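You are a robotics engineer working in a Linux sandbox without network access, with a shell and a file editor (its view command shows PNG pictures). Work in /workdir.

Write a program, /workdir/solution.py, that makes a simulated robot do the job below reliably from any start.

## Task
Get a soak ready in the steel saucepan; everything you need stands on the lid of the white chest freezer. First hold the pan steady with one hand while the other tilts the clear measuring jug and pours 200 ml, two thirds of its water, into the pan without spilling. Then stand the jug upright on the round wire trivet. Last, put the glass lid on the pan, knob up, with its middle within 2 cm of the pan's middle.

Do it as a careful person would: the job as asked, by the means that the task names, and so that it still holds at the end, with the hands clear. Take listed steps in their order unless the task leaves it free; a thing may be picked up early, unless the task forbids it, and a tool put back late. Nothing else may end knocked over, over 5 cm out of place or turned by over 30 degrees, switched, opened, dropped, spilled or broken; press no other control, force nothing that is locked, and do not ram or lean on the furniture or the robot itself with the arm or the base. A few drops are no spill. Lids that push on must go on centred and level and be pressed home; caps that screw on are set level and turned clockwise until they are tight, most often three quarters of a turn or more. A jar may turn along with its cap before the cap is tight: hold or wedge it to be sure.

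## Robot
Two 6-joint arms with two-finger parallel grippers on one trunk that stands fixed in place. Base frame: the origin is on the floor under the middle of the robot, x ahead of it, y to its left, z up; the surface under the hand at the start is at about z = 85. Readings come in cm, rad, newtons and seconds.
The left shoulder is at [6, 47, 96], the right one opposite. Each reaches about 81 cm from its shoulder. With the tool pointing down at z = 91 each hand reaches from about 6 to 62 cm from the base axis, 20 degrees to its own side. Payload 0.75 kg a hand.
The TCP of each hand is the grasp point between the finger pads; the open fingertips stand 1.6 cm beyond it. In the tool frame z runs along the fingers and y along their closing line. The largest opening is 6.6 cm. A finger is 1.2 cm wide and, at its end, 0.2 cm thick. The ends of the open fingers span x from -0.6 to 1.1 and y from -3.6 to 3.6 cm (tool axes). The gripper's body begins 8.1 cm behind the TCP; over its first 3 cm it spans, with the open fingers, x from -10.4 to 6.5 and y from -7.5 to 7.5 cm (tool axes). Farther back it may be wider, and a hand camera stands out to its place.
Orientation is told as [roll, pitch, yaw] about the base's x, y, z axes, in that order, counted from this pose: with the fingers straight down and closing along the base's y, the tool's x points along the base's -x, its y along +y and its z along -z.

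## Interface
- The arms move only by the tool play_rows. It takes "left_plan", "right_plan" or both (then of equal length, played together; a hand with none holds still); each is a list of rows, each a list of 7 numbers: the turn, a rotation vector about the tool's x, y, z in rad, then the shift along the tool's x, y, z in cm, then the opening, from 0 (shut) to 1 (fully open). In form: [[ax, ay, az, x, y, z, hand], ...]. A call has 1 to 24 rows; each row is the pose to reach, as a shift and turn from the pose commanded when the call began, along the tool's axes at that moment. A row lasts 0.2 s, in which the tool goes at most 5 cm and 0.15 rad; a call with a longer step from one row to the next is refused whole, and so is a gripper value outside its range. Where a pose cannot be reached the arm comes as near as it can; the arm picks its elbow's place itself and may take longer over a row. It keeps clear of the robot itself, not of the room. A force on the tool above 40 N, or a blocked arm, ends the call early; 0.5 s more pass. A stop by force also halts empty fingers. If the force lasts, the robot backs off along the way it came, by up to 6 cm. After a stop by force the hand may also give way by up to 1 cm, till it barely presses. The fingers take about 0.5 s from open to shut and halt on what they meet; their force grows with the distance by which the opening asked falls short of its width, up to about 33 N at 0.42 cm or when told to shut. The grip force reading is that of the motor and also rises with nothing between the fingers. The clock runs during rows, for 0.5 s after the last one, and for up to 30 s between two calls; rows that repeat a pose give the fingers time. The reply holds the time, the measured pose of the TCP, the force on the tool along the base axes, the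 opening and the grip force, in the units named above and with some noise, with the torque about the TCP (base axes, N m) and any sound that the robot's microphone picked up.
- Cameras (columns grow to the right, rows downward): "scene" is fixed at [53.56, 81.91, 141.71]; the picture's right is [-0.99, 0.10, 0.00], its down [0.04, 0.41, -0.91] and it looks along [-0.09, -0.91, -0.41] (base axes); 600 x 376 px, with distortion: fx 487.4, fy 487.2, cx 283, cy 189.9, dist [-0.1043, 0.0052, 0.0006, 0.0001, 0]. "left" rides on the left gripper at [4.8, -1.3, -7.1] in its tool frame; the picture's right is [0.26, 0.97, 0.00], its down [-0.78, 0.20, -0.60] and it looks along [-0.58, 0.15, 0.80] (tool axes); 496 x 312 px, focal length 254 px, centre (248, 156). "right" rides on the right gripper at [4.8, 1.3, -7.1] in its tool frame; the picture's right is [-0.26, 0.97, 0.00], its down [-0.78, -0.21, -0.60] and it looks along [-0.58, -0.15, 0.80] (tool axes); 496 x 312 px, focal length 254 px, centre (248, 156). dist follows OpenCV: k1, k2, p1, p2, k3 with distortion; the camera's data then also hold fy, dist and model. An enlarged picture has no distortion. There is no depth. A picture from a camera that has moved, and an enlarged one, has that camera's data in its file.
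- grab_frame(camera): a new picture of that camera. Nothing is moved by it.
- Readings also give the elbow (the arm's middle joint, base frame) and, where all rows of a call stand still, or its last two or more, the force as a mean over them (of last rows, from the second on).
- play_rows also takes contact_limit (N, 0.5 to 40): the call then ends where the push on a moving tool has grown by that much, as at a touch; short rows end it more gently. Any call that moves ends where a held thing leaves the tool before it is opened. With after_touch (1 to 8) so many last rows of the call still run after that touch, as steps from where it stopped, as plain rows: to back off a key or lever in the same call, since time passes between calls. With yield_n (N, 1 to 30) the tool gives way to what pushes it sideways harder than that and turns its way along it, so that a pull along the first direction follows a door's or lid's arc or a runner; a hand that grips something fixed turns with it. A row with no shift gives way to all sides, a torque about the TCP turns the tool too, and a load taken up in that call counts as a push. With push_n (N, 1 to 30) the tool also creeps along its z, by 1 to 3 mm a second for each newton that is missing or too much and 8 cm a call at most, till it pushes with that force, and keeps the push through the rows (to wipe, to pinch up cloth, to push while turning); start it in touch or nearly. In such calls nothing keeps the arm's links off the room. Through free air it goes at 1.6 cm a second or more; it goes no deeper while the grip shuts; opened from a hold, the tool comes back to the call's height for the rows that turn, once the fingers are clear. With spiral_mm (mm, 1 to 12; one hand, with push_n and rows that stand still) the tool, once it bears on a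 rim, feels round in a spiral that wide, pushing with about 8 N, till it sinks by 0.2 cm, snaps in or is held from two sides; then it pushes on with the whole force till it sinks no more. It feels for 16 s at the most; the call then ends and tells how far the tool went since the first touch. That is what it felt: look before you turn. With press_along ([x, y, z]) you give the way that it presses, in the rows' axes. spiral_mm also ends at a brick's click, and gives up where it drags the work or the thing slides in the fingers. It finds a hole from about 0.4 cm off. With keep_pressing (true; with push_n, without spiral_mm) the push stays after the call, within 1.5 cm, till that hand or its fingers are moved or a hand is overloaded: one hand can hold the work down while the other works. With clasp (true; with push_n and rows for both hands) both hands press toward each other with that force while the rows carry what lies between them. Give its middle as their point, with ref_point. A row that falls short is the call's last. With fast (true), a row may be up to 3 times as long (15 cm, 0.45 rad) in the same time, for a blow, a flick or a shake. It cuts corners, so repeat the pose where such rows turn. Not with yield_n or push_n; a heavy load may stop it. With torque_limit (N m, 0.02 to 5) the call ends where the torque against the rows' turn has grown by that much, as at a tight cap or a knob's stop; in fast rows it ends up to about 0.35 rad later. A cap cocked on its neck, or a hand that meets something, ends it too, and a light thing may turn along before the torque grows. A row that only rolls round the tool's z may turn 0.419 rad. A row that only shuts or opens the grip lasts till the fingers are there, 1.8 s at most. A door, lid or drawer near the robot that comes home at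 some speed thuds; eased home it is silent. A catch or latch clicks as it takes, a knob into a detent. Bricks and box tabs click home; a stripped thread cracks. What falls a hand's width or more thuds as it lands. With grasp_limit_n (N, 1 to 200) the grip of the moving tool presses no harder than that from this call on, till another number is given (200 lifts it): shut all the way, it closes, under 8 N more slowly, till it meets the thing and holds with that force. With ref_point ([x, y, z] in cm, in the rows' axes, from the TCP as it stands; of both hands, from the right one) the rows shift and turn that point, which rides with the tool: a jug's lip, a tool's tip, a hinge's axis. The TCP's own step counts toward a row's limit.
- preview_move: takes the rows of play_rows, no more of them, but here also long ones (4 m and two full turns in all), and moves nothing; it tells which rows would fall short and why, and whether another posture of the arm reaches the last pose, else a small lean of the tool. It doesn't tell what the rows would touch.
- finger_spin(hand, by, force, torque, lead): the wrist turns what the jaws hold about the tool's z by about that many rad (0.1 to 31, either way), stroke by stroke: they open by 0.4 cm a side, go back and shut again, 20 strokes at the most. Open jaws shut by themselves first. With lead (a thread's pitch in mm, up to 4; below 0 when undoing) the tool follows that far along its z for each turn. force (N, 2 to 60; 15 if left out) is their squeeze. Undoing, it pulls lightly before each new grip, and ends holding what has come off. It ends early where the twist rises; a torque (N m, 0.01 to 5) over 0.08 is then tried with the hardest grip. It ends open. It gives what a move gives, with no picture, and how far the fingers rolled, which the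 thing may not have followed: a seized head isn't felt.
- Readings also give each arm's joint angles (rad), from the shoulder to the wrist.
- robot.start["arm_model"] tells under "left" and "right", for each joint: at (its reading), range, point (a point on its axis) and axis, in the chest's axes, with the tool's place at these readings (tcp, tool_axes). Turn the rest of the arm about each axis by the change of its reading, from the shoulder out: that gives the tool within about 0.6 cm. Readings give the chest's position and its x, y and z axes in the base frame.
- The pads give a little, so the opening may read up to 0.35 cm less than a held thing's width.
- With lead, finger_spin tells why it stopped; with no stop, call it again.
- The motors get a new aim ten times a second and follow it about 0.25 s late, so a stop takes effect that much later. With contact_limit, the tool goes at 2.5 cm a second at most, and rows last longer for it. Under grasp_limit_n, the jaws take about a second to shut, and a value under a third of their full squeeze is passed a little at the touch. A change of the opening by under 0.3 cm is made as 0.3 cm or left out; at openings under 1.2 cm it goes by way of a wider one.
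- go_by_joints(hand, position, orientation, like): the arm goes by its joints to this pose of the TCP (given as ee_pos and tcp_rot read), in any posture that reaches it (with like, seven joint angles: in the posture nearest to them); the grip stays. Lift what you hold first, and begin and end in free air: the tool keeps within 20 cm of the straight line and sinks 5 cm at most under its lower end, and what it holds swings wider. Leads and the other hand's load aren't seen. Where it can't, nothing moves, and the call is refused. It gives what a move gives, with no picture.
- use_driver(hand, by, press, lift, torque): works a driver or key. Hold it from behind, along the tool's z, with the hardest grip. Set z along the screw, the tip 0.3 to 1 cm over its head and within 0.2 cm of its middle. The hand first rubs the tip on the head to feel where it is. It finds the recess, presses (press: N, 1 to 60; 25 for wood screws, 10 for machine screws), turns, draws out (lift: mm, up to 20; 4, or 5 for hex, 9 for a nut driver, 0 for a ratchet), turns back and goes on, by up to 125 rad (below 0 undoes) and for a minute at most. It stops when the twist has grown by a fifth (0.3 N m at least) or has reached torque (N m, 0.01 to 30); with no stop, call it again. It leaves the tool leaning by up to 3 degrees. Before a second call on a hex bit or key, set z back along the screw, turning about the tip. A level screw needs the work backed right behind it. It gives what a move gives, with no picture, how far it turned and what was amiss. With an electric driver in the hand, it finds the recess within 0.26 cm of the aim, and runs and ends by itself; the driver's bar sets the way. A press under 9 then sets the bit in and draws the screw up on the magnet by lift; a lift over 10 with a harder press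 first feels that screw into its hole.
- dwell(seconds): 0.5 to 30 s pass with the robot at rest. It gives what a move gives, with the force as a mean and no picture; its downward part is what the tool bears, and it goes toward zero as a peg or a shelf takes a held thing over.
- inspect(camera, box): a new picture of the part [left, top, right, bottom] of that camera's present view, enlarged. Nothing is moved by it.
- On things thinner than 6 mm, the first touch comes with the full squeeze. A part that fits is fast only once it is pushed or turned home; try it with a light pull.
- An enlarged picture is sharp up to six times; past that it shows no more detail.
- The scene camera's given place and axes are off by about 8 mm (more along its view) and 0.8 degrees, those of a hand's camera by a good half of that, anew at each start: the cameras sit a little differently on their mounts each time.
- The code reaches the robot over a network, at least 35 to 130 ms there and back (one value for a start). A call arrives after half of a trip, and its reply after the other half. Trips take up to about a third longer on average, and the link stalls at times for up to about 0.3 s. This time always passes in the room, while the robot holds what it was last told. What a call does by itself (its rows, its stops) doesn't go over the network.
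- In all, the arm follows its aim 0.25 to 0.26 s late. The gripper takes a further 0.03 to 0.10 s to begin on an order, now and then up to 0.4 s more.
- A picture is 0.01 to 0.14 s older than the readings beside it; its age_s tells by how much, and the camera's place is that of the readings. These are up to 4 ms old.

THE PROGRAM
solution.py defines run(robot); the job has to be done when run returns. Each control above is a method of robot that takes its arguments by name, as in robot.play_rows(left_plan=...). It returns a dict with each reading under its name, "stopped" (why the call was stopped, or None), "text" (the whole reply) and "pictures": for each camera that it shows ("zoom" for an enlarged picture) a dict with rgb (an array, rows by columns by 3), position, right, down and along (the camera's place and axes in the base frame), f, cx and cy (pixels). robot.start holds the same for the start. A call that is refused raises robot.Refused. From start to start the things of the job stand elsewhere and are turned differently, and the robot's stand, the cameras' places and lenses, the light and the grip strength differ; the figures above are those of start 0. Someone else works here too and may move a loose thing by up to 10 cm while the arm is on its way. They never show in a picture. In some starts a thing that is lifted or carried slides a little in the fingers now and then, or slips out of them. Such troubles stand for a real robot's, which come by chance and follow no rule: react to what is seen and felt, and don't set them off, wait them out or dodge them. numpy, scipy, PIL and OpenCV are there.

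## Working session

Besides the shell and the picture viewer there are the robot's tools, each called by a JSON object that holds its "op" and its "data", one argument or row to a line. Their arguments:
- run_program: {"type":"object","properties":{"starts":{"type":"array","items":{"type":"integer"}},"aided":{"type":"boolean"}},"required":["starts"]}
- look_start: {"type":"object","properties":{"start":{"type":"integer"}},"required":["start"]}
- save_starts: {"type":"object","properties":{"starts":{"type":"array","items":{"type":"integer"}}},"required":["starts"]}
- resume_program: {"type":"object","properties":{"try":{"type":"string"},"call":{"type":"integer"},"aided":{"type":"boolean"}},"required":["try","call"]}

Start 0 reads:
clock: 0.0
left_ee_pos: [25.73, 13.54, 114.98]
left_tcp_rot: [0.009, 0.004, 0.0]
left_ft_force: [-0.3, 0.1, -0.1]
left_ft_torque: [-0.01, 0.0, 0.01]
left_finger_gap: 6.6
left_finger_force: 0.1
left_joint angles: [1.038, 0.169, 0.0, 1.049, 0.0, 1.934, 1.037]
left_elbow: [11.61, 37.6, 124.6]
right_ee_pos: [27.72, -8.64, 114.89]
right_tcp_rot: [-0.011, 0.007, 0.002]
right_ft_force: [1.5, 1.2, 1.7]
right_ft_torque: [-0.03, 0.02, 0.0]
right_finger_gap: 6.6
right_finger_force: 0.0
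right_joint angles: [1.056, 0.426, 0.0, 0.66, 0.002, 2.068, 1.054]
right_elbow: [14.81, -31.5, 120.9]
chest position: [-0.01, -0.0, 96.01]
chest axes: [[1.0, -0.0004, 0.0], [0.0004, 1.0, 0.0], [0.0, 0.0, 1.0]]
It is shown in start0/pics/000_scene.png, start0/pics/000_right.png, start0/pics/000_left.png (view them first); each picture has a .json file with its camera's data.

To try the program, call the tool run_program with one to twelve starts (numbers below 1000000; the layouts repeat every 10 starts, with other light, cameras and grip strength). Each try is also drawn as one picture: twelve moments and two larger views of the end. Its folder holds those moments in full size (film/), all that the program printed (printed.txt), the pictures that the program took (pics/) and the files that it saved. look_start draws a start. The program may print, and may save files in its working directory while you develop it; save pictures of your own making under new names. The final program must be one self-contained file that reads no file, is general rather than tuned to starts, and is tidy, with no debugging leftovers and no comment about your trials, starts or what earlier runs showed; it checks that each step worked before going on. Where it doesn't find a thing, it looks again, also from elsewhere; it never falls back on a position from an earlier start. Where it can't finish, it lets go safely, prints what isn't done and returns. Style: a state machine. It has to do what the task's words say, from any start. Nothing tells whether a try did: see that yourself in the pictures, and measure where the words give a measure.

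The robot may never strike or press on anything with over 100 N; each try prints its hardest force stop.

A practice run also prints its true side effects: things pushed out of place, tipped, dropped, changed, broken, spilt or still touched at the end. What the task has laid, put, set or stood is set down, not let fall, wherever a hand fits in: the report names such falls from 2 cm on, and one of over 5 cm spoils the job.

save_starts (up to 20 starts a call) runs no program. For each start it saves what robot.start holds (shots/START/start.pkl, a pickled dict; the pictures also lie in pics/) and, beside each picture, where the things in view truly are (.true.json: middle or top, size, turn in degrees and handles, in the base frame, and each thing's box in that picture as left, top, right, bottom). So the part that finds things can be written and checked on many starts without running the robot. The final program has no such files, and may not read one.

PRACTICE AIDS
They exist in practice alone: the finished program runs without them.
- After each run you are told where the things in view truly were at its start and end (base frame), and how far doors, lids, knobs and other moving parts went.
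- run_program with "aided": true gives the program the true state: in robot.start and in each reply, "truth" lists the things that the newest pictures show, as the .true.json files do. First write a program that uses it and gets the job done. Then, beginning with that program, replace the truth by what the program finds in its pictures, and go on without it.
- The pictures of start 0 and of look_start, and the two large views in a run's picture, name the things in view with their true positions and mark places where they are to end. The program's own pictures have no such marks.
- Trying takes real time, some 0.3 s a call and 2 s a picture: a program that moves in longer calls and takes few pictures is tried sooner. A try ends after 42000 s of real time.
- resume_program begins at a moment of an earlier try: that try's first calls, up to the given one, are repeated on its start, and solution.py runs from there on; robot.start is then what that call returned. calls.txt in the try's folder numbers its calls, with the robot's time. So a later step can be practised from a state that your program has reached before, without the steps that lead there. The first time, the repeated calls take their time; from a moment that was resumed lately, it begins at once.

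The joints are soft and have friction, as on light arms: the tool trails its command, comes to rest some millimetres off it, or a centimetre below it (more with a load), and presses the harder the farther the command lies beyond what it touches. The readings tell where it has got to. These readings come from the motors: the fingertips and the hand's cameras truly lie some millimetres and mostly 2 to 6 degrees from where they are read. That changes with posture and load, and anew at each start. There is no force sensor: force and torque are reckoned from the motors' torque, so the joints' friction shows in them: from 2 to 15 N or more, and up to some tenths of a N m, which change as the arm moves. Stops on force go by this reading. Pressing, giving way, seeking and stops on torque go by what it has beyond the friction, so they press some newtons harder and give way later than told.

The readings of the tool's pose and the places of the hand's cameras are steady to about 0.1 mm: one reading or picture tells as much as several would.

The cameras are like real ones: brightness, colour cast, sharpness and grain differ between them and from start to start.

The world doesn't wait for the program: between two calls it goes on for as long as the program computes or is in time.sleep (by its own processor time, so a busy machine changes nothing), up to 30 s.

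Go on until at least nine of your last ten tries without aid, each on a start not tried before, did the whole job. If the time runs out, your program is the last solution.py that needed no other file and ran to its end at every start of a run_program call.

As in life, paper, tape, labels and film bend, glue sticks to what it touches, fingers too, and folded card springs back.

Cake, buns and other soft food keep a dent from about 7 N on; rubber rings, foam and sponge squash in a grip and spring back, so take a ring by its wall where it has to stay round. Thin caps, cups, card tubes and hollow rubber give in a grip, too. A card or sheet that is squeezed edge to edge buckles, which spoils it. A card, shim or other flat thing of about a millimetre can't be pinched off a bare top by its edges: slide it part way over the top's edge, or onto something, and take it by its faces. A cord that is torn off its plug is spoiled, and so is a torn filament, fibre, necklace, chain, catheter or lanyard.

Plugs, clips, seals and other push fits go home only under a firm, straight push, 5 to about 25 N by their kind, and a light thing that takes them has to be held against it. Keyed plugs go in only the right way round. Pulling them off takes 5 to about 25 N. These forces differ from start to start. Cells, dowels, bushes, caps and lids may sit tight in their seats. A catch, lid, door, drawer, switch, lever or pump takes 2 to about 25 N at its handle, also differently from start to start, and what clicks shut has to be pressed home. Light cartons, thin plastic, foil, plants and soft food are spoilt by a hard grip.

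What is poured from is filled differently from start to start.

```bash
cd /workdir; ls -laR . | head -60; cat start0/pics/*.json; nproc; python3 -c "import sys,cv2,scipy,numpy;print(sys.version,cv2.__version__,scipy.__version__,numpy.__version__)"
```

```text
.:
total 16
drwxr-xr-x  4 agent agent 4096 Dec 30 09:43 .
drwxr-xr-x 22 root  root  4096 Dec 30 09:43 ..
drwxr-xr-x  2 agent agent 4096 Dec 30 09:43 pics
drwxr-xr-x  3 agent agent 4096 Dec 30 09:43 start0

./pics:
total 8
drwxr-xr-x 2 agent agent 4096 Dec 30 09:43 .
drwxr-xr-x 4 agent agent 4096 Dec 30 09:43 ..

./start0:
total 12
drwxr-xr-x 3 agent agent 4096 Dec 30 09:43 .
drwxr-xr-x 4 agent agent 4096 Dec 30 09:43 ..
drwxr-xr-x 2 agent agent 4096 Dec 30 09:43 pics

./start0/pics:
total 704
drwxr-xr-x 2 agent agent   4096 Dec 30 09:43 .
drwxr-xr-x 3 agent agent   4096 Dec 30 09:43 ..
-rw-r--r-- 1 agent agent    196 Jan  1  1970 000_left.json
-rw-r--r-- 1 agent agent 195532 Jan  1  1970 000_left.png
-rw-r--r-- 1 agent agent    196 Jan  1  1970 000_right.json
-rw-r--r-- 1 agent agent 203086 Jan  1  1970 000_right.png
-rw-r--r-- 1 agent agent    272 Jan  1  1970 000_scene.json
-rw-r--r-- 1 agent agent 298922 Jan  1  1970 000_scene.png
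{"position": [20.94, 12.12, 122.08], "right": [-0.2554, 0.9668, 0.0094], "down": [0.7782, 0.1998, 0.5953], "along": [0.5737, 0.1593, -0.8034], "f": 254.4, "cx": 248.0, "cy": 156.0, "age_s": 0.024}{"position": [22.96, -7.24, 121.92], "right": [0.2545, 0.967, -0.0118], "down": [0.7798, -0.1979, 0.5939], "along": [0.5721, -0.1603, -0.8044], "f": 254.4, "cx": 248.0, "cy": 156.0, "age_s": 0.04}{"position": [53.56, 81.91, 141.71], "right": [-0.9947, 0.103, 0.0], "down": [0.0424, 0.4094, -0.9114], "along": [-0.0938, -0.9065, -0.4116], "f": 487.4, "cx": 283.0, "cy": 189.9, "fy": 487.2, "dist": [-0.1043, 0.0052, 0.0006, 0.0001, 0], "model": "radial", "age_s": 0.05}2
3.13.15 (main, Aug  5 2026, 12:25:43) [GCC 15.3.0] 4.12.0 1.16.1 2.3.5
```

View /workdir/start0/pics/000_scene.png

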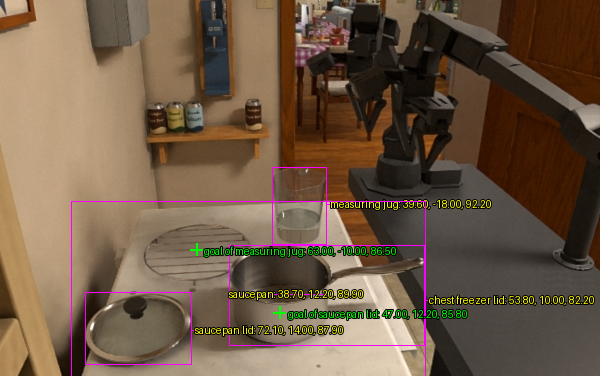

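View /workdir/start0/pics/000_right.png

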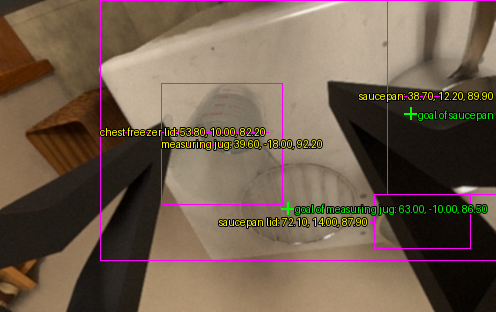

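View /workdir/start0/pics/000_left.png

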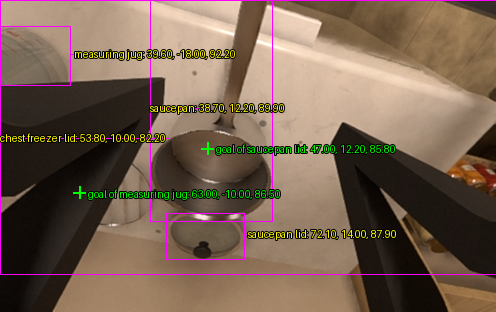

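{"op": "save_starts", "data": {
  "starts": [0,1,2,3,4,5,6,7,8,9,10,11,12,13,14,15,16,17,18,19]
}}

```text
shots/0: start.pkl, pics/000_scene.true.json, pics/000_right.true.json, pics/000_left.true.json
shots/1: start.pkl, pics/000_scene.true.json, pics/000_right.true.json, pics/000_left.true.json
shots/2: start.pkl, pics/000_scene.true.json, pics/000_right.true.json, pics/000_left.true.json
shots/3: start.pkl, pics/000_scene.true.json, pics/000_right.true.json, pics/000_left.true.json
shots/4: start.pkl, pics/000_scene.true.json, pics/000_right.true.json, pics/000_left.true.json
shots/5: start.pkl, pics/000_scene.true.json, pics/000_right.true.json, pics/000_left.true.json
shots/6: start.pkl, pics/000_scene.true.json, pics/000_right.true.json, pics/000_left.true.json
shots/7: start.pkl, pics/000_scene.true.json, pics/000_right.true.json, pics/000_left.true.json
shots/8: start.pkl, pics/000_scene.true.json, pics/000_right.true.json, pics/000_left.true.json
shots/9: start.pkl, pics/000_scene.true.json, pics/000_right.true.json, pics/000_left.true.json
shots/10: start.pkl, pics/000_scene.true.json, pics/000_right.true.json, pics/000_left.true.json
shots/11: start.pkl, pics/000_scene.true.json, pics/000_right.true.json, pics/000_left.true.json
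shots/12: start.pkl, pics/000_scene.true.json, pics/000_right.true.json, pics/000_left.true.json
shots/13: start.pkl, pics/000_scene.true.json, pics/000_right.true.json, pics/000_left.true.json
shots/14: start.pkl, pics/000_scene.true.json, pics/000_right.true.json, pics/000_left.true.json
shots/15: start.pkl, pics/000_scene.true.json, pics/000_right.true.json, pics/000_left.true.json
shots/16: start.pkl, pics/000_scene.true.json, pics/000_right.true.json, pics/000_left.true.json
shots/17: start.pkl, pics/000_scene.true.json, pics/000_right.true.json, pics/000_left.true.json
shots/18: start.pkl, pics/000_scene.true.json, pics/000_right.true.json, pics/000_left.true.json
shots/19: start.pkl, pics/000_scene.true.json, pics/000_right.true.json, pics/000_left.true.json
```

```bash
cd /workdir; ls -R . | head -60
```

```text
.:
pics
shots
start0

./pics:

./shots:
0
1
10
11
12
13
14
15
16
17
18
19
2
3
4
5
6
7
8
9

./shots/0:
pics
start.pkl

./shots/0/pics:
000_left.json
000_left.png
000_left.true.json
000_right.json
000_right.png
000_right.true.json
000_scene.json
000_scene.png
000_scene.true.json

./shots/1:
pics
start.pkl

./shots/1/pics:
000_left.json
000_left.png
000_left.true.json
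000_right.json
000_right.png
000_right.true.json
000_scene.json
000_scene.png
000_scene.true.json

./shots/10:
```

```bash
cd /workdir; cat shots/0/pics/000_scene.true.json; echo; python3 -c "
import pickle
d=pickle.load(open('shots/0/start.pkl','rb'))
for k,v in d.items():
    if k=='pictures':
        for c,p in v.items(): print(c,{a:(b if a!='rgb' else b.shape) for a,b in p.items()})
    else: print(k,':',v)
"
```

```text
{"time_s": 0.0, "things": [{"name": "saucepan", "centre": [38.7, 12.2, 89.9], "size": [34.4, 17.8, 9.7], "yaw": 180.0, "tilt": 0, "foot_top_z": [85.0, 94.7], "handles": [[27.8, 12.2, 93.5]], "box": [229, 245, 424, 345]}, {"name": "measuring jug", "centre": [39.6, -18.0, 92.2], "size": [17.3, 12.0, 14.5], "yaw": -107.0, "tilt": 0, "foot_top_z": [85.0, 99.5], "handles": [[37.2, -25.7, 93.0]], "box": [272, 167, 326, 244]}, {"name": "wire trivet", "top": [63.0, -10.0, 86.5], "size": [16.0, 16.0], "yaw": 145.0}, {"name": "saucepan lid", "centre": [72.1, 14.0, 87.9], "size": [18.0, 18.0, 5.8], "yaw": -13.0, "tilt": 0, "foot_top_z": [85.0, 90.8], "handles": [[72.1, 14.0, 90.2]], "box": [85, 292, 191, 364]}, {"name": "chest freezer lid", "centre": [53.8, 10.0, 82.2], "handles": [[24.6, 10.0, 81.5]], "moves": "turns", "axis": [0.0, 1.0, 0.0], "pivot": [80.6, 10.0, 79.7], "now": -0.0, "shut_open": [0.0, 80.0], "box": [71, 201, 425, 398]}]}
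stopped : None
text : clock: 0.0
left_ee_pos: [25.73, 13.54, 114.98]
left_tcp_rot: [0.009, 0.004, 0.0]
left_ft_force: [-0.3, 0.1, -0.1]
left_ft_torque: [-0.01, 0.0, 0.01]
left_finger_gap: 6.6
left_finger_force: 0.1
left_joint angles: [1.038, 0.169, 0.0, 1.049, 0.0, 1.934, 1.037]
left_elbow: [11.61, 37.6, 124.6]
right_ee_pos: [27.72, -8.64, 114.89]
right_tcp_rot: [-0.011, 0.007, 0.002]
right_ft_force: [1.5, 1.2, 1.7]
right_ft_torque: [-0.03, 0.02, 0.0]
right_finger_gap: 6.6
right_finger_force: 0.0
right_joint angles: [1.056, 0.426, 0.0, 0.66, 0.002, 2.068, 1.054]
right_elbow: [14.81, -31.5, 120.9]
chest position: [-0.01, -0.0, 96.01]
chest axes: [[1.0, -0.0004, 0.0], [0.0004, 1.0, 0.0], [0.0, 0.0, 1.0]]
clock : 0.0
left_ee_pos : [25.73, 13.54, 114.98]
left_tcp_rot : [0.009, 0.004, 0.0]
left_ft_force : [-0.3, 0.1, -0.1]
left_ft_torque : [-0.01, 0.0, 0.01]
left_finger_gap : 6.6
left_finger_force : 0.1
left_joint angles : [1.038, 0.169, 0.0, 1.049, 0.0, 1.934, 1.037]
left_elbow : [11.61, 37.6, 124.6]
right_ee_pos : [27.72, -8.64, 114.89]
right_tcp_rot : [-0.011, 0.007, 0.002]
right_ft_force : [1.5, 1.2, 1.7]
right_ft_torque : [-0.03, 0.02, 0.0]
right_finger_gap : 6.6
right_finger_force : 0.0
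right_joint angles : [1.056, 0.426, 0.0, 0.66, 0.002, 2.068, 1.054]
right_elbow : [14.81, -31.5, 120.9]
chest position : [-0.01, -0.0, 96.01]
chest axes : [[1.0, -0.0004, 0.0], [0.0004, 1.0, 0.0], [0.0, 0.0, 1.0]]
scene {'position': array([ 53.56,  81.91, 141.71]), 'right': array([-0.9947,  0.103 ,  0.    ]), 'down': array([ 0.0424,  0.4094, -0.9114]), 'along': array([-0.0938, -0.9065, -0.4116]), 'f': 487.4, 'cx': 283.0, 'cy': 189.9, 'fy': 487.2, 'dist': array([-1.043e-01,  5.200e-03,  6.000e-04,  1.000e-04,  0.000e+00]), 'model': 'radial', 'age_s': 0.05, 'rgb': (376, 600, 3)}
right {'position': array([ 22.96,  -7.24, 121.92]), 'right': array([ 0.2545,  0.967 , -0.0118]), 'down': array([ 0.7798, -0.1979,  0.5939]), 'along': array([ 0.5721, -0.1603, -0.8044]), 'f': 254.4, 'cx': 248.0, 'cy': 156.0, 'age_s': 0.04, 'rgb': (312, 496, 3)}
left {'position': array([ 20.94,  12.12, 122.08]), 'right': array([-0.2554,  0.9668,  0.0094]), 'down': array([0.7782, 0.1998, 0.5953]), 'along': array([ 0.5737,  0.1593, -0.8034]), 'f': 254.4, 'cx': 248.0, 'cy': 156.0, 'age_s': 0.024, 'rgb': (312, 496, 3)}
arm_model : {'left': {'at': [1.0383, 0.16877, 0.0, 1.04912, -0.00035, 1.93435, 1.0369], 'range': [[-3.05433, 3.05433], [-1.81514, 1.22173], [0.0, 0.0], [0.03491, 3.10669], [-3.05433, 3.05433], [-1.8326, 2.19911], [-3.05433, 3.05433]], 'point': [[6.0, 47.0, -4.8], [6.0, 47.0, 0.0], [6.0, 47.0, 0.0], [11.54, 37.6, 28.57], [21.07, 21.43, 35.49], [25.83, 13.35, 38.94], [25.78, 13.45, 28.47]], 'axis': [[0.0, 0.0, -1.0], [0.8615, 0.5077, 0.0], [0.0, 0.0, 0.0], [0.8615, 0.5077, 0.0], [-0.4765, 0.8084, -0.3456], [0.8614, 0.5078, 0.0003], [0.0051, -0.0093, 0.9999]], 'slides': [False, False, False, False, False, False, False], 'tcp': [25.74, 13.54, 18.97], 'tool_axes': [[-1.0, 0.0004, 0.0043], [0.0005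, 1.0, 0.0093], [-0.0043, 0.0093, -0.9999]]}, 'right': {'at': [1.05558, 0.42551, 0.0, 0.65991, 0.00175, 2.06839, 1.054], 'range': [[-3.05433, 3.05433], [-1.81514, 1.22173], [0.0, 0.0], [0.03491, 3.10669], [-3.05433, 3.05433], [-1.8326, 2.19911], [-3.05433, 3.05433]], 'point': [[6.0, -47.0, -4.81], [6.0, -47.0, 0.0], [6.0, -47.0, 0.0], [14.77, -31.5, 24.87], [23.49, -16.11, 34.2], [27.85, -8.41, 38.86], [27.77, -8.52, 28.39]], 'axis': [[0.0, 0.0, 1.0], [-0.8702, 0.4928, 0.0], [0.0, 0.0, 0.0], [-0.8702, 0.4928, 0.0], [0.4359, 0.7697, 0.4665], [-0.8706, 0.492, 0.0016], [-0.0074, -0.0099, -0.9999]], 'slides': [False, False, False, False, False, False, False], 'tcp': [27.71, -8.61, 18.89], 'tool_axes': [[-1.0, -0.0015, 0.0067], [-0.0016, 1.0, -0.0099], [-0.0066, -0.0099, -0.9999]]}}
```

```bash
cd /workdir; python3 -c "
import json,pickle
for s in range(20):
    t=json.load(open(f'shots/{s}/pics/000_scene.true.json'))
    d=pickle.load(open(f'shots/{s}/start.pkl','rb'))
    print(s, d['pictures']['scene']['position'], d['pictures']['scene']['along'], d['pictures']['scene']['f'], d['left_ee_pos'],d['right_ee_pos'])
    for o in (t if isinstance(t,list) else t.get('things',t)):
        print('   ',o)
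" | head -150
python3 -c "
from PIL import Image
W=Image.new('RGB',(1800,376*4))
for s in range(12):
    W.paste(Image.open(f'/workdir/shots/{s}/pics/000_scene.png'),(600*(s%3),376*(s//3)))
W.save('/tmp/m.png')"
```

```text
0 [ 53.56  81.91 141.71] [-0.0938 -0.9065 -0.4116] 487.4 [25.73, 13.54, 114.98] [27.72, -8.64, 114.89]
    {'name': 'saucepan', 'centre': [38.7, 12.2, 89.9], 'size': [34.4, 17.8, 9.7], 'yaw': 180.0, 'tilt': 0, 'foot_top_z': [85.0, 94.7], 'handles': [[27.8, 12.2, 93.5]], 'box': [229, 245, 424, 345]}
    {'name': 'measuring jug', 'centre': [39.6, -18.0, 92.2], 'size': [17.3, 12.0, 14.5], 'yaw': -107.0, 'tilt': 0, 'foot_top_z': [85.0, 99.5], 'handles': [[37.2, -25.7, 93.0]], 'box': [272, 167, 326, 244]}
    {'name': 'wire trivet', 'top': [63.0, -10.0, 86.5], 'size': [16.0, 16.0], 'yaw': 145.0}
    {'name': 'saucepan lid', 'centre': [72.1, 14.0, 87.9], 'size': [18.0, 18.0, 5.8], 'yaw': -13.0, 'tilt': 0, 'foot_top_z': [85.0, 90.8], 'handles': [[72.1, 14.0, 90.2]], 'box': [85, 292, 191, 364]}
    {'name': 'chest freezer lid', 'centre': [53.8, 10.0, 82.2], 'handles': [[24.6, 10.0, 81.5]], 'moves': 'turns', 'axis': [0.0, 1.0, 0.0], 'pivot': [80.6, 10.0, 79.7], 'now': -0.0, 'shut_open': [0.0, 80.0], 'box': [71, 201, 425, 398]}
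1 [ 48.82 -85.21 127.73] [-0.0989  0.9562 -0.2755] 474.5 [29.82, 19.18, 117.22] [27.7, -8.62, 114.91]
    {'name': 'saucepan', 'centre': [38.7, 12.3, 89.9], 'size': [34.4, 17.8, 9.7], 'yaw': -180.0, 'tilt': 0, 'foot_top_z': [85.0, 94.7], 'handles': [[27.8, 12.3, 93.5]], 'box': [206, 192, 362, 258]}
    {'name': 'measuring jug', 'centre': [34.6, -8.8, 92.2], 'size': [17.3, 12.0, 14.5], 'yaw': -82.0, 'tilt': 0, 'foot_top_z': [85.0, 99.5], 'handles': [[35.8, -16.8, 93.0]], 'box': [215, 196, 282, 293]}
    {'name': 'wire trivet', 'top': [63.0, -10.0, 86.5], 'size': [16.0, 16.0], 'yaw': 145.0}
    {'name': 'saucepan lid', 'centre': [70.8, 18.1, 87.9], 'size': [18.0, 18.0, 5.8], 'yaw': -50.0, 'tilt': 0, 'foot_top_z': [85.0, 90.8], 'handles': [[70.8, 18.1, 90.2]], 'box': [384, 210, 463, 250]}
    {'name': 'chest freezer lid', 'centre': [53.8, 10.0, 82.2], 'handles': [[24.6, 10.0, 81.5]], 'moves': 'turns', 'axis': [0.0, 1.0, 0.0], 'pivot': [80.6, 10.0, 79.7], 'now': -0.0, 'shut_open': [0.0, 80.0], 'box': [173, 189, 560, 401]}
2 [ 35.89 -85.35 135.07] [ 0.1046  0.9272 -0.3598] 457.0 [26.91, 10.84, 114.9] [27.9, -7.95, 114.86]
    {'name': 'saucepan', 'centre': [38.7, 7.2, 89.9], 'size': [34.4, 17.8, 9.7], 'yaw': 180.0, 'tilt': 0, 'foot_top_z': [85.0, 94.7], 'handles': [[27.8, 7.2, 93.5]], 'box': [173, 195, 333, 266]}
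    {'name': 'measuring jug', 'centre': [36.9, -12.6, 92.2], 'size': [17.3, 12.0, 14.5], 'yaw': -99.0, 'tilt': 0, 'foot_top_z': [85.0, 99.5], 'handles': [[35.5, -20.5, 93.0]], 'box': [214, 211, 283, 316]}
    {'name': 'wire trivet', 'top': [63.0, -15.0, 86.5], 'size': [16.0, 16.0], 'yaw': 145.0}
    {'name': 'saucepan lid', 'centre': [71.9, 20.4, 87.9], 'size': [18.0, 18.0, 5.8], 'yaw': -110.0, 'tilt': 0, 'foot_top_z': [85.0, 90.8], 'handles': [[71.9, 20.4, 90.2]], 'box': [347, 195, 418, 232]}
    {'name': 'chest freezer lid', 'centre': [53.8, 5.0, 82.2], 'handles': [[24.6, 5.0, 81.5]], 'moves': 'turns', 'axis': [0.0, 1.0, 0.0], 'pivot': [80.6, 5.0, 79.7], 'now': -0.0, 'shut_open': [0.0, 80.0], 'box': [186, 180, 555, 401]}
3 [ 51.59 116.79 144.6 ] [-0.0563 -0.9465 -0.3176] 487.4 [27.38, 9.53, 114.89] [26.78, -11.21, 114.93]
    {'name': 'saucepan', 'centre': [38.7, 7.2, 89.9], 'size': [34.4, 17.8, 9.7], 'yaw': 180.0, 'tilt': 0, 'foot_top_z': [85.0, 94.7], 'handles': [[27.8, 7.2, 93.5]], 'box': [239, 232, 378, 297]}
    {'name': 'measuring jug', 'centre': [39.3, -19.7, 92.2], 'size': [17.3, 12.0, 14.5], 'yaw': 158.0, 'tilt': 0, 'foot_top_z': [85.0, 99.5], 'handles': [[31.9, -16.6, 93.0]], 'box': [269, 185, 325, 240]}
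    {'name': 'wire trivet', 'top': [63.0, -15.0, 86.5], 'size': [16.0, 16.0], 'yaw': 145.0}
    {'name': 'saucepan lid', 'centre': [68.2, 14.4, 87.9], 'size': [18.0, 18.0, 5.8], 'yaw': -103.0, 'tilt': 0, 'foot_top_z': [85.0, 90.8], 'handles': [[68.2, 14.4, 90.2]], 'box': [167, 271, 224, 316]}
    {'name': 'chest freezer lid', 'centre': [53.8, 5.0, 82.2], 'handles': [[24.6, 5.0, 81.5]], 'moves': 'turns', 'axis': [0.0, 1.0, 0.0], 'pivot': [80.6, 5.0, 79.7], 'now': -0.0, 'shut_open': [0.0, 80.0], 'box': [164, 214, 393, 399]}
4 [ 41.3  -82.96 131.4 ] [-0.0293  0.947  -0.3199] 460.9 [29.07, 20.29, 115.02] [27.08, -10.22, 114.9]
    {'name': 'saucepan', 'centre': [38.7, 12.2, 89.9], 'size': [34.4, 17.8, 9.7], 'yaw': 180.0, 'tilt': 0, 'foot_top_z': [85.0, 94.7], 'handles': [[27.8, 12.2, 93.5]], 'box': [208, 198, 365, 267]}
    {'name': 'measuring jug', 'centre': [35.1, -8.9, 92.2], 'size': [17.3, 12.0, 14.5], 'yaw': -99.0, 'tilt': 0, 'foot_top_z': [85.0, 99.5], 'handles': [[33.7, -16.8, 93.0]], 'box': [231, 209, 299, 309]}
    {'name': 'wire trivet', 'top': [63.0, -10.0, 86.5], 'size': [16.0, 16.0], 'yaw': 145.0}
    {'name': 'saucepan lid', 'centre': [67.9, 15.4, 87.9], 'size': [18.0, 18.0, 5.8], 'yaw': -180.0, 'tilt': 0, 'foot_top_z': [85.0, 90.8], 'handles': [[67.9, 15.4, 90.2]], 'box': [373, 218, 452, 260]}
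    {'name': 'chest freezer lid', 'centre': [53.8, 10.0, 82.2], 'handles': [[24.6, 10.0, 81.5]], 'moves': 'turns', 'axis': [0.0, 1.0, 0.0], 'pivot': [80.6, 10.0, 79.7], 'now': -0.0, 'shut_open': [0.0, 80.0], 'box': [199, 191, 576, 401]}
5 [ 34.43 -76.38 138.72] [ 0.0894  0.9071 -0.4113] 441.9 [26.34, 12.19, 114.91] [27.57, -9.09, 114.91]
    {'name': 'saucepan', 'centre': [38.7, 12.2, 89.9], 'size': [34.4, 17.8, 9.7], 'yaw': 180.0, 'tilt': 0, 'foot_top_z': [85.0, 94.7], 'handles': [[27.8, 12.2, 93.5]], 'box': [182, 189, 339, 260]}
    {'name': 'measuring jug', 'centre': [42.8, -8.1, 92.2], 'size': [17.3, 12.0, 14.5], 'yaw': 92.0, 'tilt': 0, 'foot_top_z': [85.0, 99.5], 'handles': [[42.6, 0.0, 93.0]], 'box': [260, 215, 328, 318]}
    {'name': 'wire trivet', 'top': [63.0, -10.0, 86.5], 'size': [16.0, 16.0], 'yaw': 145.0}
    {'name': 'saucepan lid', 'centre': [72.1, 22.9, 87.9], 'size': [18.0, 18.0, 5.8], 'yaw': 86.0, 'tilt': 0, 'foot_top_z': [85.0, 90.8], 'handles': [[72.1, 22.9, 90.2]], 'box': [353, 192, 423, 231]}
    {'name': 'chest freezer lid', 'centre': [53.8, 10.0, 82.2], 'handles': [[24.6, 10.0, 81.5]], 'moves': 'turns', 'axis': [0.0, 1.0, 0.0], 'pivot': [80.6, 10.0, 79.7], 'now': -0.0, 'shut_open': [0.0, 80.0], 'box': [197, 171, 554, 403]}
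6 [ 42.25 -89.71 138.88] [-0.0226  0.914  -0.4051] 450.5 [28.16, 7.34, 114.89] [25.52, -13.83, 114.96]
    {'name': 'saucepan', 'centre': [38.7, 2.2, 89.9], 'size': [34.4, 17.8, 9.7], 'yaw': 180.0, 'tilt': 0, 'foot_top_z': [85.0, 94.7], 'handles': [[27.8, 2.2, 93.5]], 'box': [200, 186, 354, 257]}
    {'name': 'measuring jug', 'centre': [37.6, -20.7, 92.2], 'size': [17.3, 12.0, 14.5], 'yaw': -106.0, 'tilt': 0, 'foot_top_z': [85.0, 99.5], 'handles': [[35.3, -28.4, 93.0]], 'box': [235, 210, 303, 313]}
    {'name': 'wire trivet', 'top': [63.0, -20.0, 86.5], 'size': [16.0, 16.0], 'yaw': 145.0}
    {'name': 'saucepan lid', 'centre': [70.4, 11.5, 87.9], 'size': [18.0, 18.0, 5.8], 'yaw': -55.0, 'tilt': 0, 'foot_top_z': [85.0, 90.8], 'handles': [[70.4, 11.5, 90.2]], 'box': [369, 198, 441, 238]}
    {'name': 'chest freezer lid', 'centre': [53.8, 0.0, 82.2], 'handles': [[24.6, 0.0, 81.5]], 'moves': 'turns', 'axis': [0.0, 1.0, 0.0], 'pivot': [80.6, 0.0, 79.7], 'now': -0.0, 'shut_open': [0.0, 80.0], 'box': [190, 171, 547, 403]}
7 [ 44.46  94.77 127.03] [ 0.0227 -0.9711 -0.2374] 487.4 [29.61, 19.56, 114.98] [30.07, -47.05, 115.8]
    {'name': 'saucepan', 'centre': [38.7, 12.3, 89.9], 'size': [34.4, 17.8, 9.7], 'yaw': -180.0, 'tilt': 0, 'foot_top_z': [85.0, 94.7], 'handles': [[27.8, 12.3, 93.5]], 'box': [230, 239, 420, 324]}
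    {'name': 'measuring jug', 'centre': [41.1, -16.7, 92.2], 'size': [17.3, 12.0, 14.5], 'yaw': -67.0, 'tilt': 0, 'foot_top_z': [85.0, 99.5], 'handles': [[44.2, -24.1, 93.0]], 'box': [286, 187, 337, 254]}
    {'name': 'wire trivet', 'top': [63.0, -10.0, 86.5], 'size': [16.0, 16.0], 'yaw': 145.0}
    {'name': 'saucepan lid', 'centre': [70.0, 26.1, 87.9], 'size': [18.0, 18.0, 5.8], 'yaw': -54.0, 'tilt': 0, 'foot_top_z': [85.0, 90.8], 'handles': [[70.0, 26.1, 90.2]], 'box': [77, 299, 191, 367]}
    {'name': 'chest freezer lid', 'centre': [53.8, 10.0, 82.2], 'handles': [[24.6, 10.0, 81.5]], 'moves': 'turns', 'axis': [0.0, 1.0, 0.0], 'pivot': [80.6, 10.0, 79.7], 'now': -0.0, 'shut_open': [0.0, 80.0], 'box': [51, 225, 412, 399]}
8 [ 43.94  97.11 131.16] [ 0.0219 -0.9604 -0.2777] 487.4 [29.07, 20.32, 115.01] [28.22, -6.83, 114.86]
    {'name': 'saucepan', 'centre': [38.7, 12.2, 89.9], 'size': [34.4, 17.8, 9.7], 'yaw': 180.0, 'tilt': 0, 'foot_top_z': [85.0, 94.7], 'handles': [[27.8, 12.2, 93.5]], 'box': [222, 238, 407, 321]}
    {'name': 'measuring jug', 'centre': [37.4, -13.0, 92.2], 'size': [17.3, 12.0, 14.5], 'yaw': 168.0, 'tilt': 0, 'foot_top_z': [85.0, 99.5], 'handles': [[29.5, -11.4, 93.0]], 'box': [278, 185, 351, 254]}
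    {'name': 'wire trivet', 'top': [63.0, -10.0, 86.5], 'size': [16.0, 16.0], 'yaw': 145.0}
    {'name': 'saucepan lid', 'centre': [69.0, 27.0, 87.9], 'size': [18.0, 18.0, 5.8], 'yaw': 75.0, 'tilt': 0, 'foot_top_z': [85.0, 90.8], 'handles': [[69.0, 27.0, 90.2]], 'box': [78, 303, 190, 370]}
    {'name': 'chest freezer lid', 'centre': [53.8, 10.0, 82.2], 'handles': [[24.6, 10.0, 81.5]], 'moves': 'turns', 'axis': [0.0, 1.0, 0.0], 'pivot': [80.6, 10.0, 79.7], 'now': -0.0, 'shut_open': [0.0, 80.0], 'box': [52, 220, 399, 399]}
9 [ 64.93 -82.95 135.15] [-0.2237  0.9017 -0.3699] 447.5 [26.08, 12.78, 114.97] [26.84, -11.03, 114.93]
    {'name': 'saucepan', 'centre': [38.7, 7.2, 89.9], 'size': [34.4, 17.8, 9.7], 'yaw': 180.0, 'tilt': 0, 'foot_top_z': [85.0, 94.7], 'handles': [[27.8, 7.2, 93.5]], 'box': [193, 187, 339, 256]}
    {'name': 'measuring jug', 'centre': [39.5, -12.1, 92.2], 'size': [17.3, 12.0, 14.5], 'yaw': -156.0, 'tilt': 0, 'foot_top_z': [85.0, 99.5], 'handles': [[32.1, -15.3, 93.0]], 'box': [193, 200, 285, 293]}
    {'name': 'wire trivet', 'top': [63.0, -15.0, 86.5], 'size': [16.0, 16.0], 'yaw': 145.0}
    {'name': 'saucepan lid', 'centre': [69.4, 17.8, 87.9], 'size': [18.0, 18.0, 5.8], 'yaw': -26.0, 'tilt': 0, 'foot_top_z': [85.0, 90.8], 'handles': [[69.4, 17.8, 90.2]], 'box': [361, 205, 435, 245]}
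    {'name': 'chest freezer lid', 'centre': [53.8, 5.0, 82.2], 'handles': [[24.6, 5.0, 81.5]], 'moves': 'turns', 'axis': [0.0, 1.0, 0.0], 'pivot': [80.6, 5.0, 79.7], 'now': -0.0, 'shut_open': [0.0, 80.0], 'box': [114, 172, 477, 400]}
10 [ 25.99  80.75 136.85] [ 0.2885 -0.8875 -0.3592] 487.4 [26.73, 11.5, 114.92] [27.75, -8.47, 114.89]
    {'name': 'saucepan', 'centre': [38.7, 12.2, 89.9], 'size': [34.4, 17.8, 9.7], 'yaw': 180.0, 'tilt': 0, 'foot_top_z': [85.0, 94.7], 'handles': [[27.8, 12.2, 93.5]], 'box': [228, 243, 440, 343]}
    {'name': 'measuring jug', 'centre': [39.6, -18.0, 92.2], 'size': [17.3, 12.0, 14.5], 'yaw': -107.0, 'tilt': 0, 'foot_top_z': [85.0, 99.5], 'handles': [[37.2, -25.7, 93.0]], 'box': [325, 176, 382, 257]}
    {'name': 'wire trivet', 'top': [63.0, -10.0, 86.5], 'size': [16.0, 16.0], 'yaw': 145.0}
    {'name': 'saucepan lid', 'centre': [72.1, 14.0, 87.9], 'size': [18.0, 18.0, 5.8], 'yaw': -13.0, 'tilt': 0, 'foot_top_z': [85.0, 90.8], 'handles': [[72.1, 14.0, 90.2]], 'box': [101, 261, 199, 320]}
    {'name': 'chest freezer lid', 'centre': [53.8, 10.0, 82.2], 'handles': [[24.6, 10.0, 81.5]], 'moves': 'turns', 'axis': [0.0, 1.0, 0.0], 'pivot': [80.6, 10.0, 79.7], 'now': -0.0, 'shut_open': [0.0, 80.0], 'box': [-5, 199, 416, 399]}
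11 [ 32.53 -83.57 130.27] [ 0.1382  0.9447 -0.2975] 475.4 [25.57, 13.74, 114.96] [27.26, -9.87, 114.89]
    {'name': 'saucepan', 'centre': [38.7, 12.3, 89.9], 'size': [34.4, 17.8, 9.7], 'yaw': -180.0, 'tilt': 0, 'foot_top_z': [85.0, 94.7], 'handles': [[27.8, 12.3, 93.5]], 'box': [163, 202, 325, 270]}
    {'name': 'measuring jug', 'centre': [34.6, -8.8, 92.2], 'size': [17.3, 12.0, 14.5], 'yaw': -82.0, 'tilt': 0, 'foot_top_z': [85.0, 99.5], 'handles': [[35.8, -16.8, 93.0]], 'box': [192, 215, 262, 317]}
    {'name': 'wire trivet', 'top': [63.0, -10.0, 86.5], 'size': [16.0, 16.0], 'yaw': 145.0}
    {'name': 'saucepan lid', 'centre': [70.8, 18.1, 87.9], 'size': [18.0, 18.0, 5.8], 'yaw': -50.0, 'tilt': 0, 'foot_top_z': [85.0, 90.8], 'handles': [[70.8, 18.1, 90.2]], 'box': [339, 212, 415, 252]}
    {'name': 'chest freezer lid', 'centre': [53.8, 10.0, 82.2], 'handles': [[24.6, 10.0, 81.5]], 'moves': 'turns', 'axis': [0.0, 1.0, 0.0], 'pivot': [80.6, 10.0, 79.7], 'now': -0.0, 'shut_open': [0.0, 80.0], 'box': [177, 192, 550, 399]}
12 [ 49.54  93.53 128.83] [-0.0323 -0.968  -0.249 ] 487.4 [30.9, 17.35, 114.9] [27.73, -8.52, 114.85]
    {'name': 'saucepan', 'centre': [38.7, 7.2, 89.9], 'size': [34.4, 17.8, 9.7], 'yaw': 180.0, 'tilt': 0, 'foot_top_z': [85.0, 94.7], 'handles': [[27.8, 7.2, 93.5]], 'box': [231, 249, 415, 332]}
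    {'name': 'measuring jug', 'centre': [36.9, -12.6, 92.2], 'size': [17.3, 12.0, 14.5], 'yaw': -99.0, 'tilt': 0, 'foot_top_z': [85.0, 99.5], 'handles': [[35.5, -20.5, 93.0]], 'box': [295, 205, 348, 281]}
    {'name': 'wire trivet', 'top': [63.0, -15.0, 86.5], 'size': [16.0, 16.0], 'yaw': 145.0}
    {'name': 'saucepan lid', 'centre': [71.9, 20.4, 87.9], 'size': [18.0, 18.0, 5.8], 'yaw': -110.0, 'tilt': 0, 'foot_top_z': [85.0, 90.8], 'handles': [[71.9, 20.4, 90.2]], 'box': [88, 312, 187, 378]}
    {'name': 'chest freezer lid', 'centre': [53.8, 5.0, 82.2], 'handles': [[24.6, 5.0, 81.5]], 'moves': 'turns', 'axis': [0.0, 1.0, 0.0], 'pivot': [80.6, 5.0, 79.7], 'now': -0.0, 'shut_open': [0.0, 80.0], 'box': [88, 234, 417, 399]}
13 [ 45.84  82.83 136.17] [ 0.0559 -0.9304 -0.3622] 487.4 [27.49, 9.25, 114.89] [27.71, -8.72, 114.94]
    {'name': 'saucepan', 'centre': [38.7, 7.3, 89.9], 'size': [34.4, 17.8, 9.7], 'yaw': -180.0, 'tilt': 0, 'foot_top_z': [85.0, 94.7], 'handles': [[27.8, 7.3, 93.5]], 'box': [254, 240, 453, 336]}
    {'name': 'measuring jug', 'centre': [39.3, -19.6, 92.2], 'size': [17.3, 12.0, 14.5], 'yaw': 158.0, 'tilt': 0, 'foot_top_z': [85.0, 99.5], 'handles': [[31.9, -16.6, 93.0]], 'box': [306, 174, 379, 250]}
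    {'name': 'wire trivet', 'top': [63.0, -15.0, 86.5], 'size': [16.0, 16.0], 'yaw': 145.0}
    {'name': 'saucepan lid', 'centre': [68.2, 14.4, 87.9], 'size': [18.0, 18.0, 5.8], 'yaw': -103.0, 'tilt': 0, 'foot_top_z': [85.0, 90.8], 'handles': [[68.2, 14.4, 90.2]], 'box': [126, 293, 233, 359]}
    {'name': 'chest freezer lid', 'centre': [53.8, 5.0, 82.2], 'handles': [[24.6, 5.0, 81.5]], 'moves': 'turns', 'axis': [0.0, 1.0, 0.0], 'pivot': [80.6, 5.0, 79.7], 'now': -0.0, 'shut_open': [0.0, 80.0], 'box': [72, 207, 440, 398]}
14 [  57.88 -100.05  140.67] [-0.1528  0.9266 -0.3436] 487.4 [30.8, 17.52, 114.99] [30.05, -47.03, 115.79]
    {'name': 'saucepan', 'centre': [38.7, 12.3, 89.9], 'size': [34.4, 17.8, 9.7], 'yaw': -180.0, 'tilt': 0, 'foot_top_z': [85.0, 94.7], 'handles': [[27.8, 12.3, 93.5]], 'box': [210, 198, 346, 259]}
    {'name': 'measuring jug', 'centre': [35.1, -8.8, 92.2], 'size': [17.3, 12.0, 14.5], 'yaw': -99.0, 'tilt': 0, 'foot_top_z': [85.0, 99.5], 'handles': [[33.7, -16.8, 93.0]], 'box': [218, 208, 274, 291]}
    {'name': 'wire trivet', 'top': [63.0, -10.0, 86.5], 'size': [16.0, 16.0], 'yaw': 145.0}
    {'name': 'saucepan lid', 'centre': [67.9, 15.4, 87.9], 'size': [18.0, 18.0, 5.8], 'yaw': -180.0, 'tilt': 0, 'foot_top_z': [85.0, 90.8], 'handles': [[67.9, 15.4, 90.2]], 'box': [355, 221, 427, 259]}
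    {'name': 'chest freezer lid', 'centre': [53.8, 10.0, 82.2], 'handles': [[24.6, 10.0, 81.5]], 'moves': 'turns', 'axis': [0.0, 1.0, 0.0], 'pivot': [80.6, 10.0, 79.7], 'now': -0.0, 'shut_open': [0.0, 80.0], 'box': [174, 187, 481, 399]}
15 [ 44.07  86.39 135.29] [ 0.109  -0.9266 -0.3599] 484.6 [26.37, 12.07, 114.89] [30.07, -47.01, 115.81]
    {'name': 'saucepan', 'centre': [38.7, 12.3, 89.9], 'size': [34.4, 17.8, 9.7], 'yaw': -180.0, 'tilt': 0, 'foot_top_z': [85.0, 94.7], 'handles': [[27.8, 12.3, 93.5]], 'box': [262, 231, 467, 328]}
    {'name': 'measuring jug', 'centre': [42.8, -8.0, 92.2], 'size': [17.3, 12.0, 14.5], 'yaw': 92.0, 'tilt': 0, 'foot_top_z': [85.0, 99.5], 'handles': [[42.6, 0.0, 93.0]], 'box': [310, 173, 367, 246]}
    {'name': 'wire trivet', 'top': [63.0, -10.0, 86.5], 'size': [16.0, 16.0], 'yaw': 145.0}
    {'name': 'saucepan lid', 'centre': [72.1, 22.9, 87.9], 'size': [18.0, 18.0, 5.8], 'yaw': 86.0, 'tilt': 0, 'foot_top_z': [85.0, 90.8], 'handles': [[72.1, 22.9, 90.2]], 'box': [102, 292, 213, 362]}
    {'name': 'chest freezer lid', 'centre': [53.8, 10.0, 82.2], 'handles': [[24.6, 10.0, 81.5]], 'moves': 'turns', 'axis': [0.0, 1.0, 0.0], 'pivot': [80.6, 10.0, 79.7], 'now': -0.0, 'shut_open': [0.0, 80.0], 'box': [58, 199, 452, 398]}
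16 [ 54.3  -90.09 137.66] [-0.1321  0.9105 -0.3919] 451.4 [27.78, 8.67, 114.89] [30.2, -18.53, 115.01]
    {'name': 'saucepan', 'centre': [38.7, 2.2, 89.9], 'size': [34.4, 17.8, 9.7], 'yaw': 180.0, 'tilt': 0, 'foot_top_z': [85.0, 94.7], 'handles': [[27.8, 2.2, 93.5]], 'box': [203, 195, 355, 266]}
    {'name': 'measuring jug', 'centre': [37.6, -20.7, 92.2], 'size': [17.3, 12.0, 14.5], 'yaw': -106.0, 'tilt': 0, 'foot_top_z': [85.0, 99.5], 'handles': [[35.3, -28.4, 93.0]], 'box': [221, 218, 289, 317]}
    {'name': 'wire trivet', 'top': [63.0, -20.0, 86.5], 'size': [16.0, 16.0], 'yaw': 145.0}
    {'name': 'saucepan lid', 'centre': [70.4, 11.5, 87.9], 'size': [18.0, 18.0, 5.8], 'yaw': -55.0, 'tilt': 0, 'foot_top_z': [85.0, 90.8], 'handles': [[70.4, 11.5, 90.2]], 'box': [375, 210, 450, 252]}
    {'name': 'chest freezer lid', 'centre': [53.8, 0.0, 82.2], 'handles': [[24.6, 0.0, 81.5]], 'moves': 'turns', 'axis': [0.0, 1.0, 0.0], 'pivot': [80.6, 0.0, 79.7], 'now': -0.0, 'shut_open': [0.0, 80.0], 'box': [157, 180, 516, 402]}
    {'name': 'wire trivet', 'centre': [63.0, -20.0, 85.7], 'size': [23.2, 23.2, 1.5], 'yaw': 180.0, 'tilt': 0, 'foot_top_z': [85.0, 86.5], 'box': [327, 271, 459, 353]}
17 [ 16.71  87.5  140.59] [ 0.413  -0.8317 -0.3711] 487.4 [25.62, 13.61, 114.95] [27.75, -8.54, 114.89]
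    {'name': 'saucepan', 'centre': [38.7, 12.3, 89.9], 'size': [34.4, 17.8, 9.7], 'yaw': -180.0, 'tilt': 0, 'foot_top_z': [85.0, 94.7], 'handles': [[27.8, 12.3, 93.5]], 'box': [269, 237, 457, 325]}
    {'name': 'measuring jug', 'centre': [41.1, -16.7, 92.2], 'size': [17.3, 12.0, 14.5], 'yaw': -67.0, 'tilt': 0, 'foot_top_z': [85.0, 99.5], 'handles': [[44.2, -24.1, 93.0]], 'box': [363, 180, 416, 256]}
    {'name': 'wire trivet', 'top': [63.0, -10.0, 86.5], 'size': [16.0, 16.0], 'yaw': 145.0}
    {'name': 'saucepan lid', 'centre': [70.0, 26.1, 87.9], 'size': [18.0, 18.0, 5.8], 'yaw': -54.0, 'tilt': 0, 'foot_top_z': [85.0, 90.8], 'handles': [[70.0, 26.1, 90.2]], 'box': [130, 276, 225, 334]}
    {'name': 'chest freezer lid', 'centre': [53.8, 10.0, 82.2], 'handles': [[24.6, 10.0, 81.5]], 'moves': 'turns', 'axis': [0.0, 1.0, 0.0], 'pivot': [80.6, 10.0, 79.7], 'now': -0.0, 'shut_open': [0.0, 80.0], 'box': [23, 194, 448, 398]}
18 [ 14.64 -98.2  124.89] [ 0.2475  0.9448 -0.2148] 487.4 [29.0, 20.39, 115.06] [30.05, -47.01, 115.8]
    {'name': 'saucepan', 'centre': [38.7, 12.3, 89.9], 'size': [34.4, 17.8, 9.7], 'yaw': -180.0, 'tilt': 0, 'foot_top_z': [85.0, 94.7], 'handles': [[27.8, 12.3, 93.5]], 'box': [183, 203, 328, 260]}
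    {'name': 'measuring jug', 'centre': [37.4, -13.0, 92.2], 'size': [17.3, 12.0, 14.5], 'yaw': 168.0, 'tilt': 0, 'foot_top_z': [85.0, 99.5], 'handles': [[29.5, -11.4, 93.0]], 'box': [233, 213, 325, 304]}
    {'name': 'wire trivet', 'top': [63.0, -10.0, 86.5], 'size': [16.0, 16.0], 'yaw': 145.0}
    {'name': 'saucepan lid', 'centre': [69.0, 27.0, 87.9], 'size': [18.0, 18.0, 5.8], 'yaw': 75.0, 'tilt': 0, 'foot_top_z': [85.0, 90.8], 'handles': [[69.0, 27.0, 90.2]], 'box': [326, 205, 381, 234]}
    {'name': 'chest freezer lid', 'centre': [53.8, 10.0, 82.2], 'handles': [[24.6, 10.0, 81.5]], 'moves': 'turns', 'axis': [0.0, 1.0, 0.0], 'pivot': [80.6, 10.0, 79.7], 'now': -0.0, 'shut_open': [0.0, 80.0], 'box': [195, 203, 536, 386]}
19 [ 56.65  89.25 130.14] [-0.1264 -0.9548 -0.2689] 487.4 [27.39, 9.76, 114.92] [27.46, -9.45, 114.94]
    {'name': 'saucepan', 'centre': [38.7, 7.2, 89.9], 'size': [34.4, 17.8, 9.7], 'yaw': 180.0, 'tilt': 0, 'foot_top_z': [85.0, 94.7], 'handles': [[27.8, 7.2, 93.5]], 'box': [233, 236, 415, 321]}
    {'name': 'measuring jug', 'centre': [39.5, -12.1, 92.2], 'size': [17.3, 12.0, 14.5], 'yaw': -156.0, 'tilt': 0, 'foot_top_z': [85.0, 99.5], 'handles': [[32.1, -15.3, 93.0]], 'box': [270, 190, 338, 245]}
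    {'name': 'wire trivet', 'top': [63.0, -15.0, 86.5], 'size': [16.0, 16.0], 'yaw': 145.0}
    {'name': 'saucepan lid', 'centre': [69.4, 17.8, 87.9], 'size': [18.0, 18.0, 5.8], 'yaw': -26.0, 'tilt': 0, 'foot_top_z': [85.0, 90.8], 'handles': [[69.4, 17.8, 90.2]], 'box': [141, 299, 211, 365]}
    {'name': 'chest freezer lid', 'centre': [53.8, 5.0, 82.2], 'handles': [[24.6, 5.0, 81.5]], 'moves': 'turns', 'axis': [0.0, 1.0, 0.0], 'pivot': [80.6, 5.0, 79.7], 'now': -0.0, 'shut_open': [0.0, 80.0], 'box': [135, 218, 446, 398]}
```

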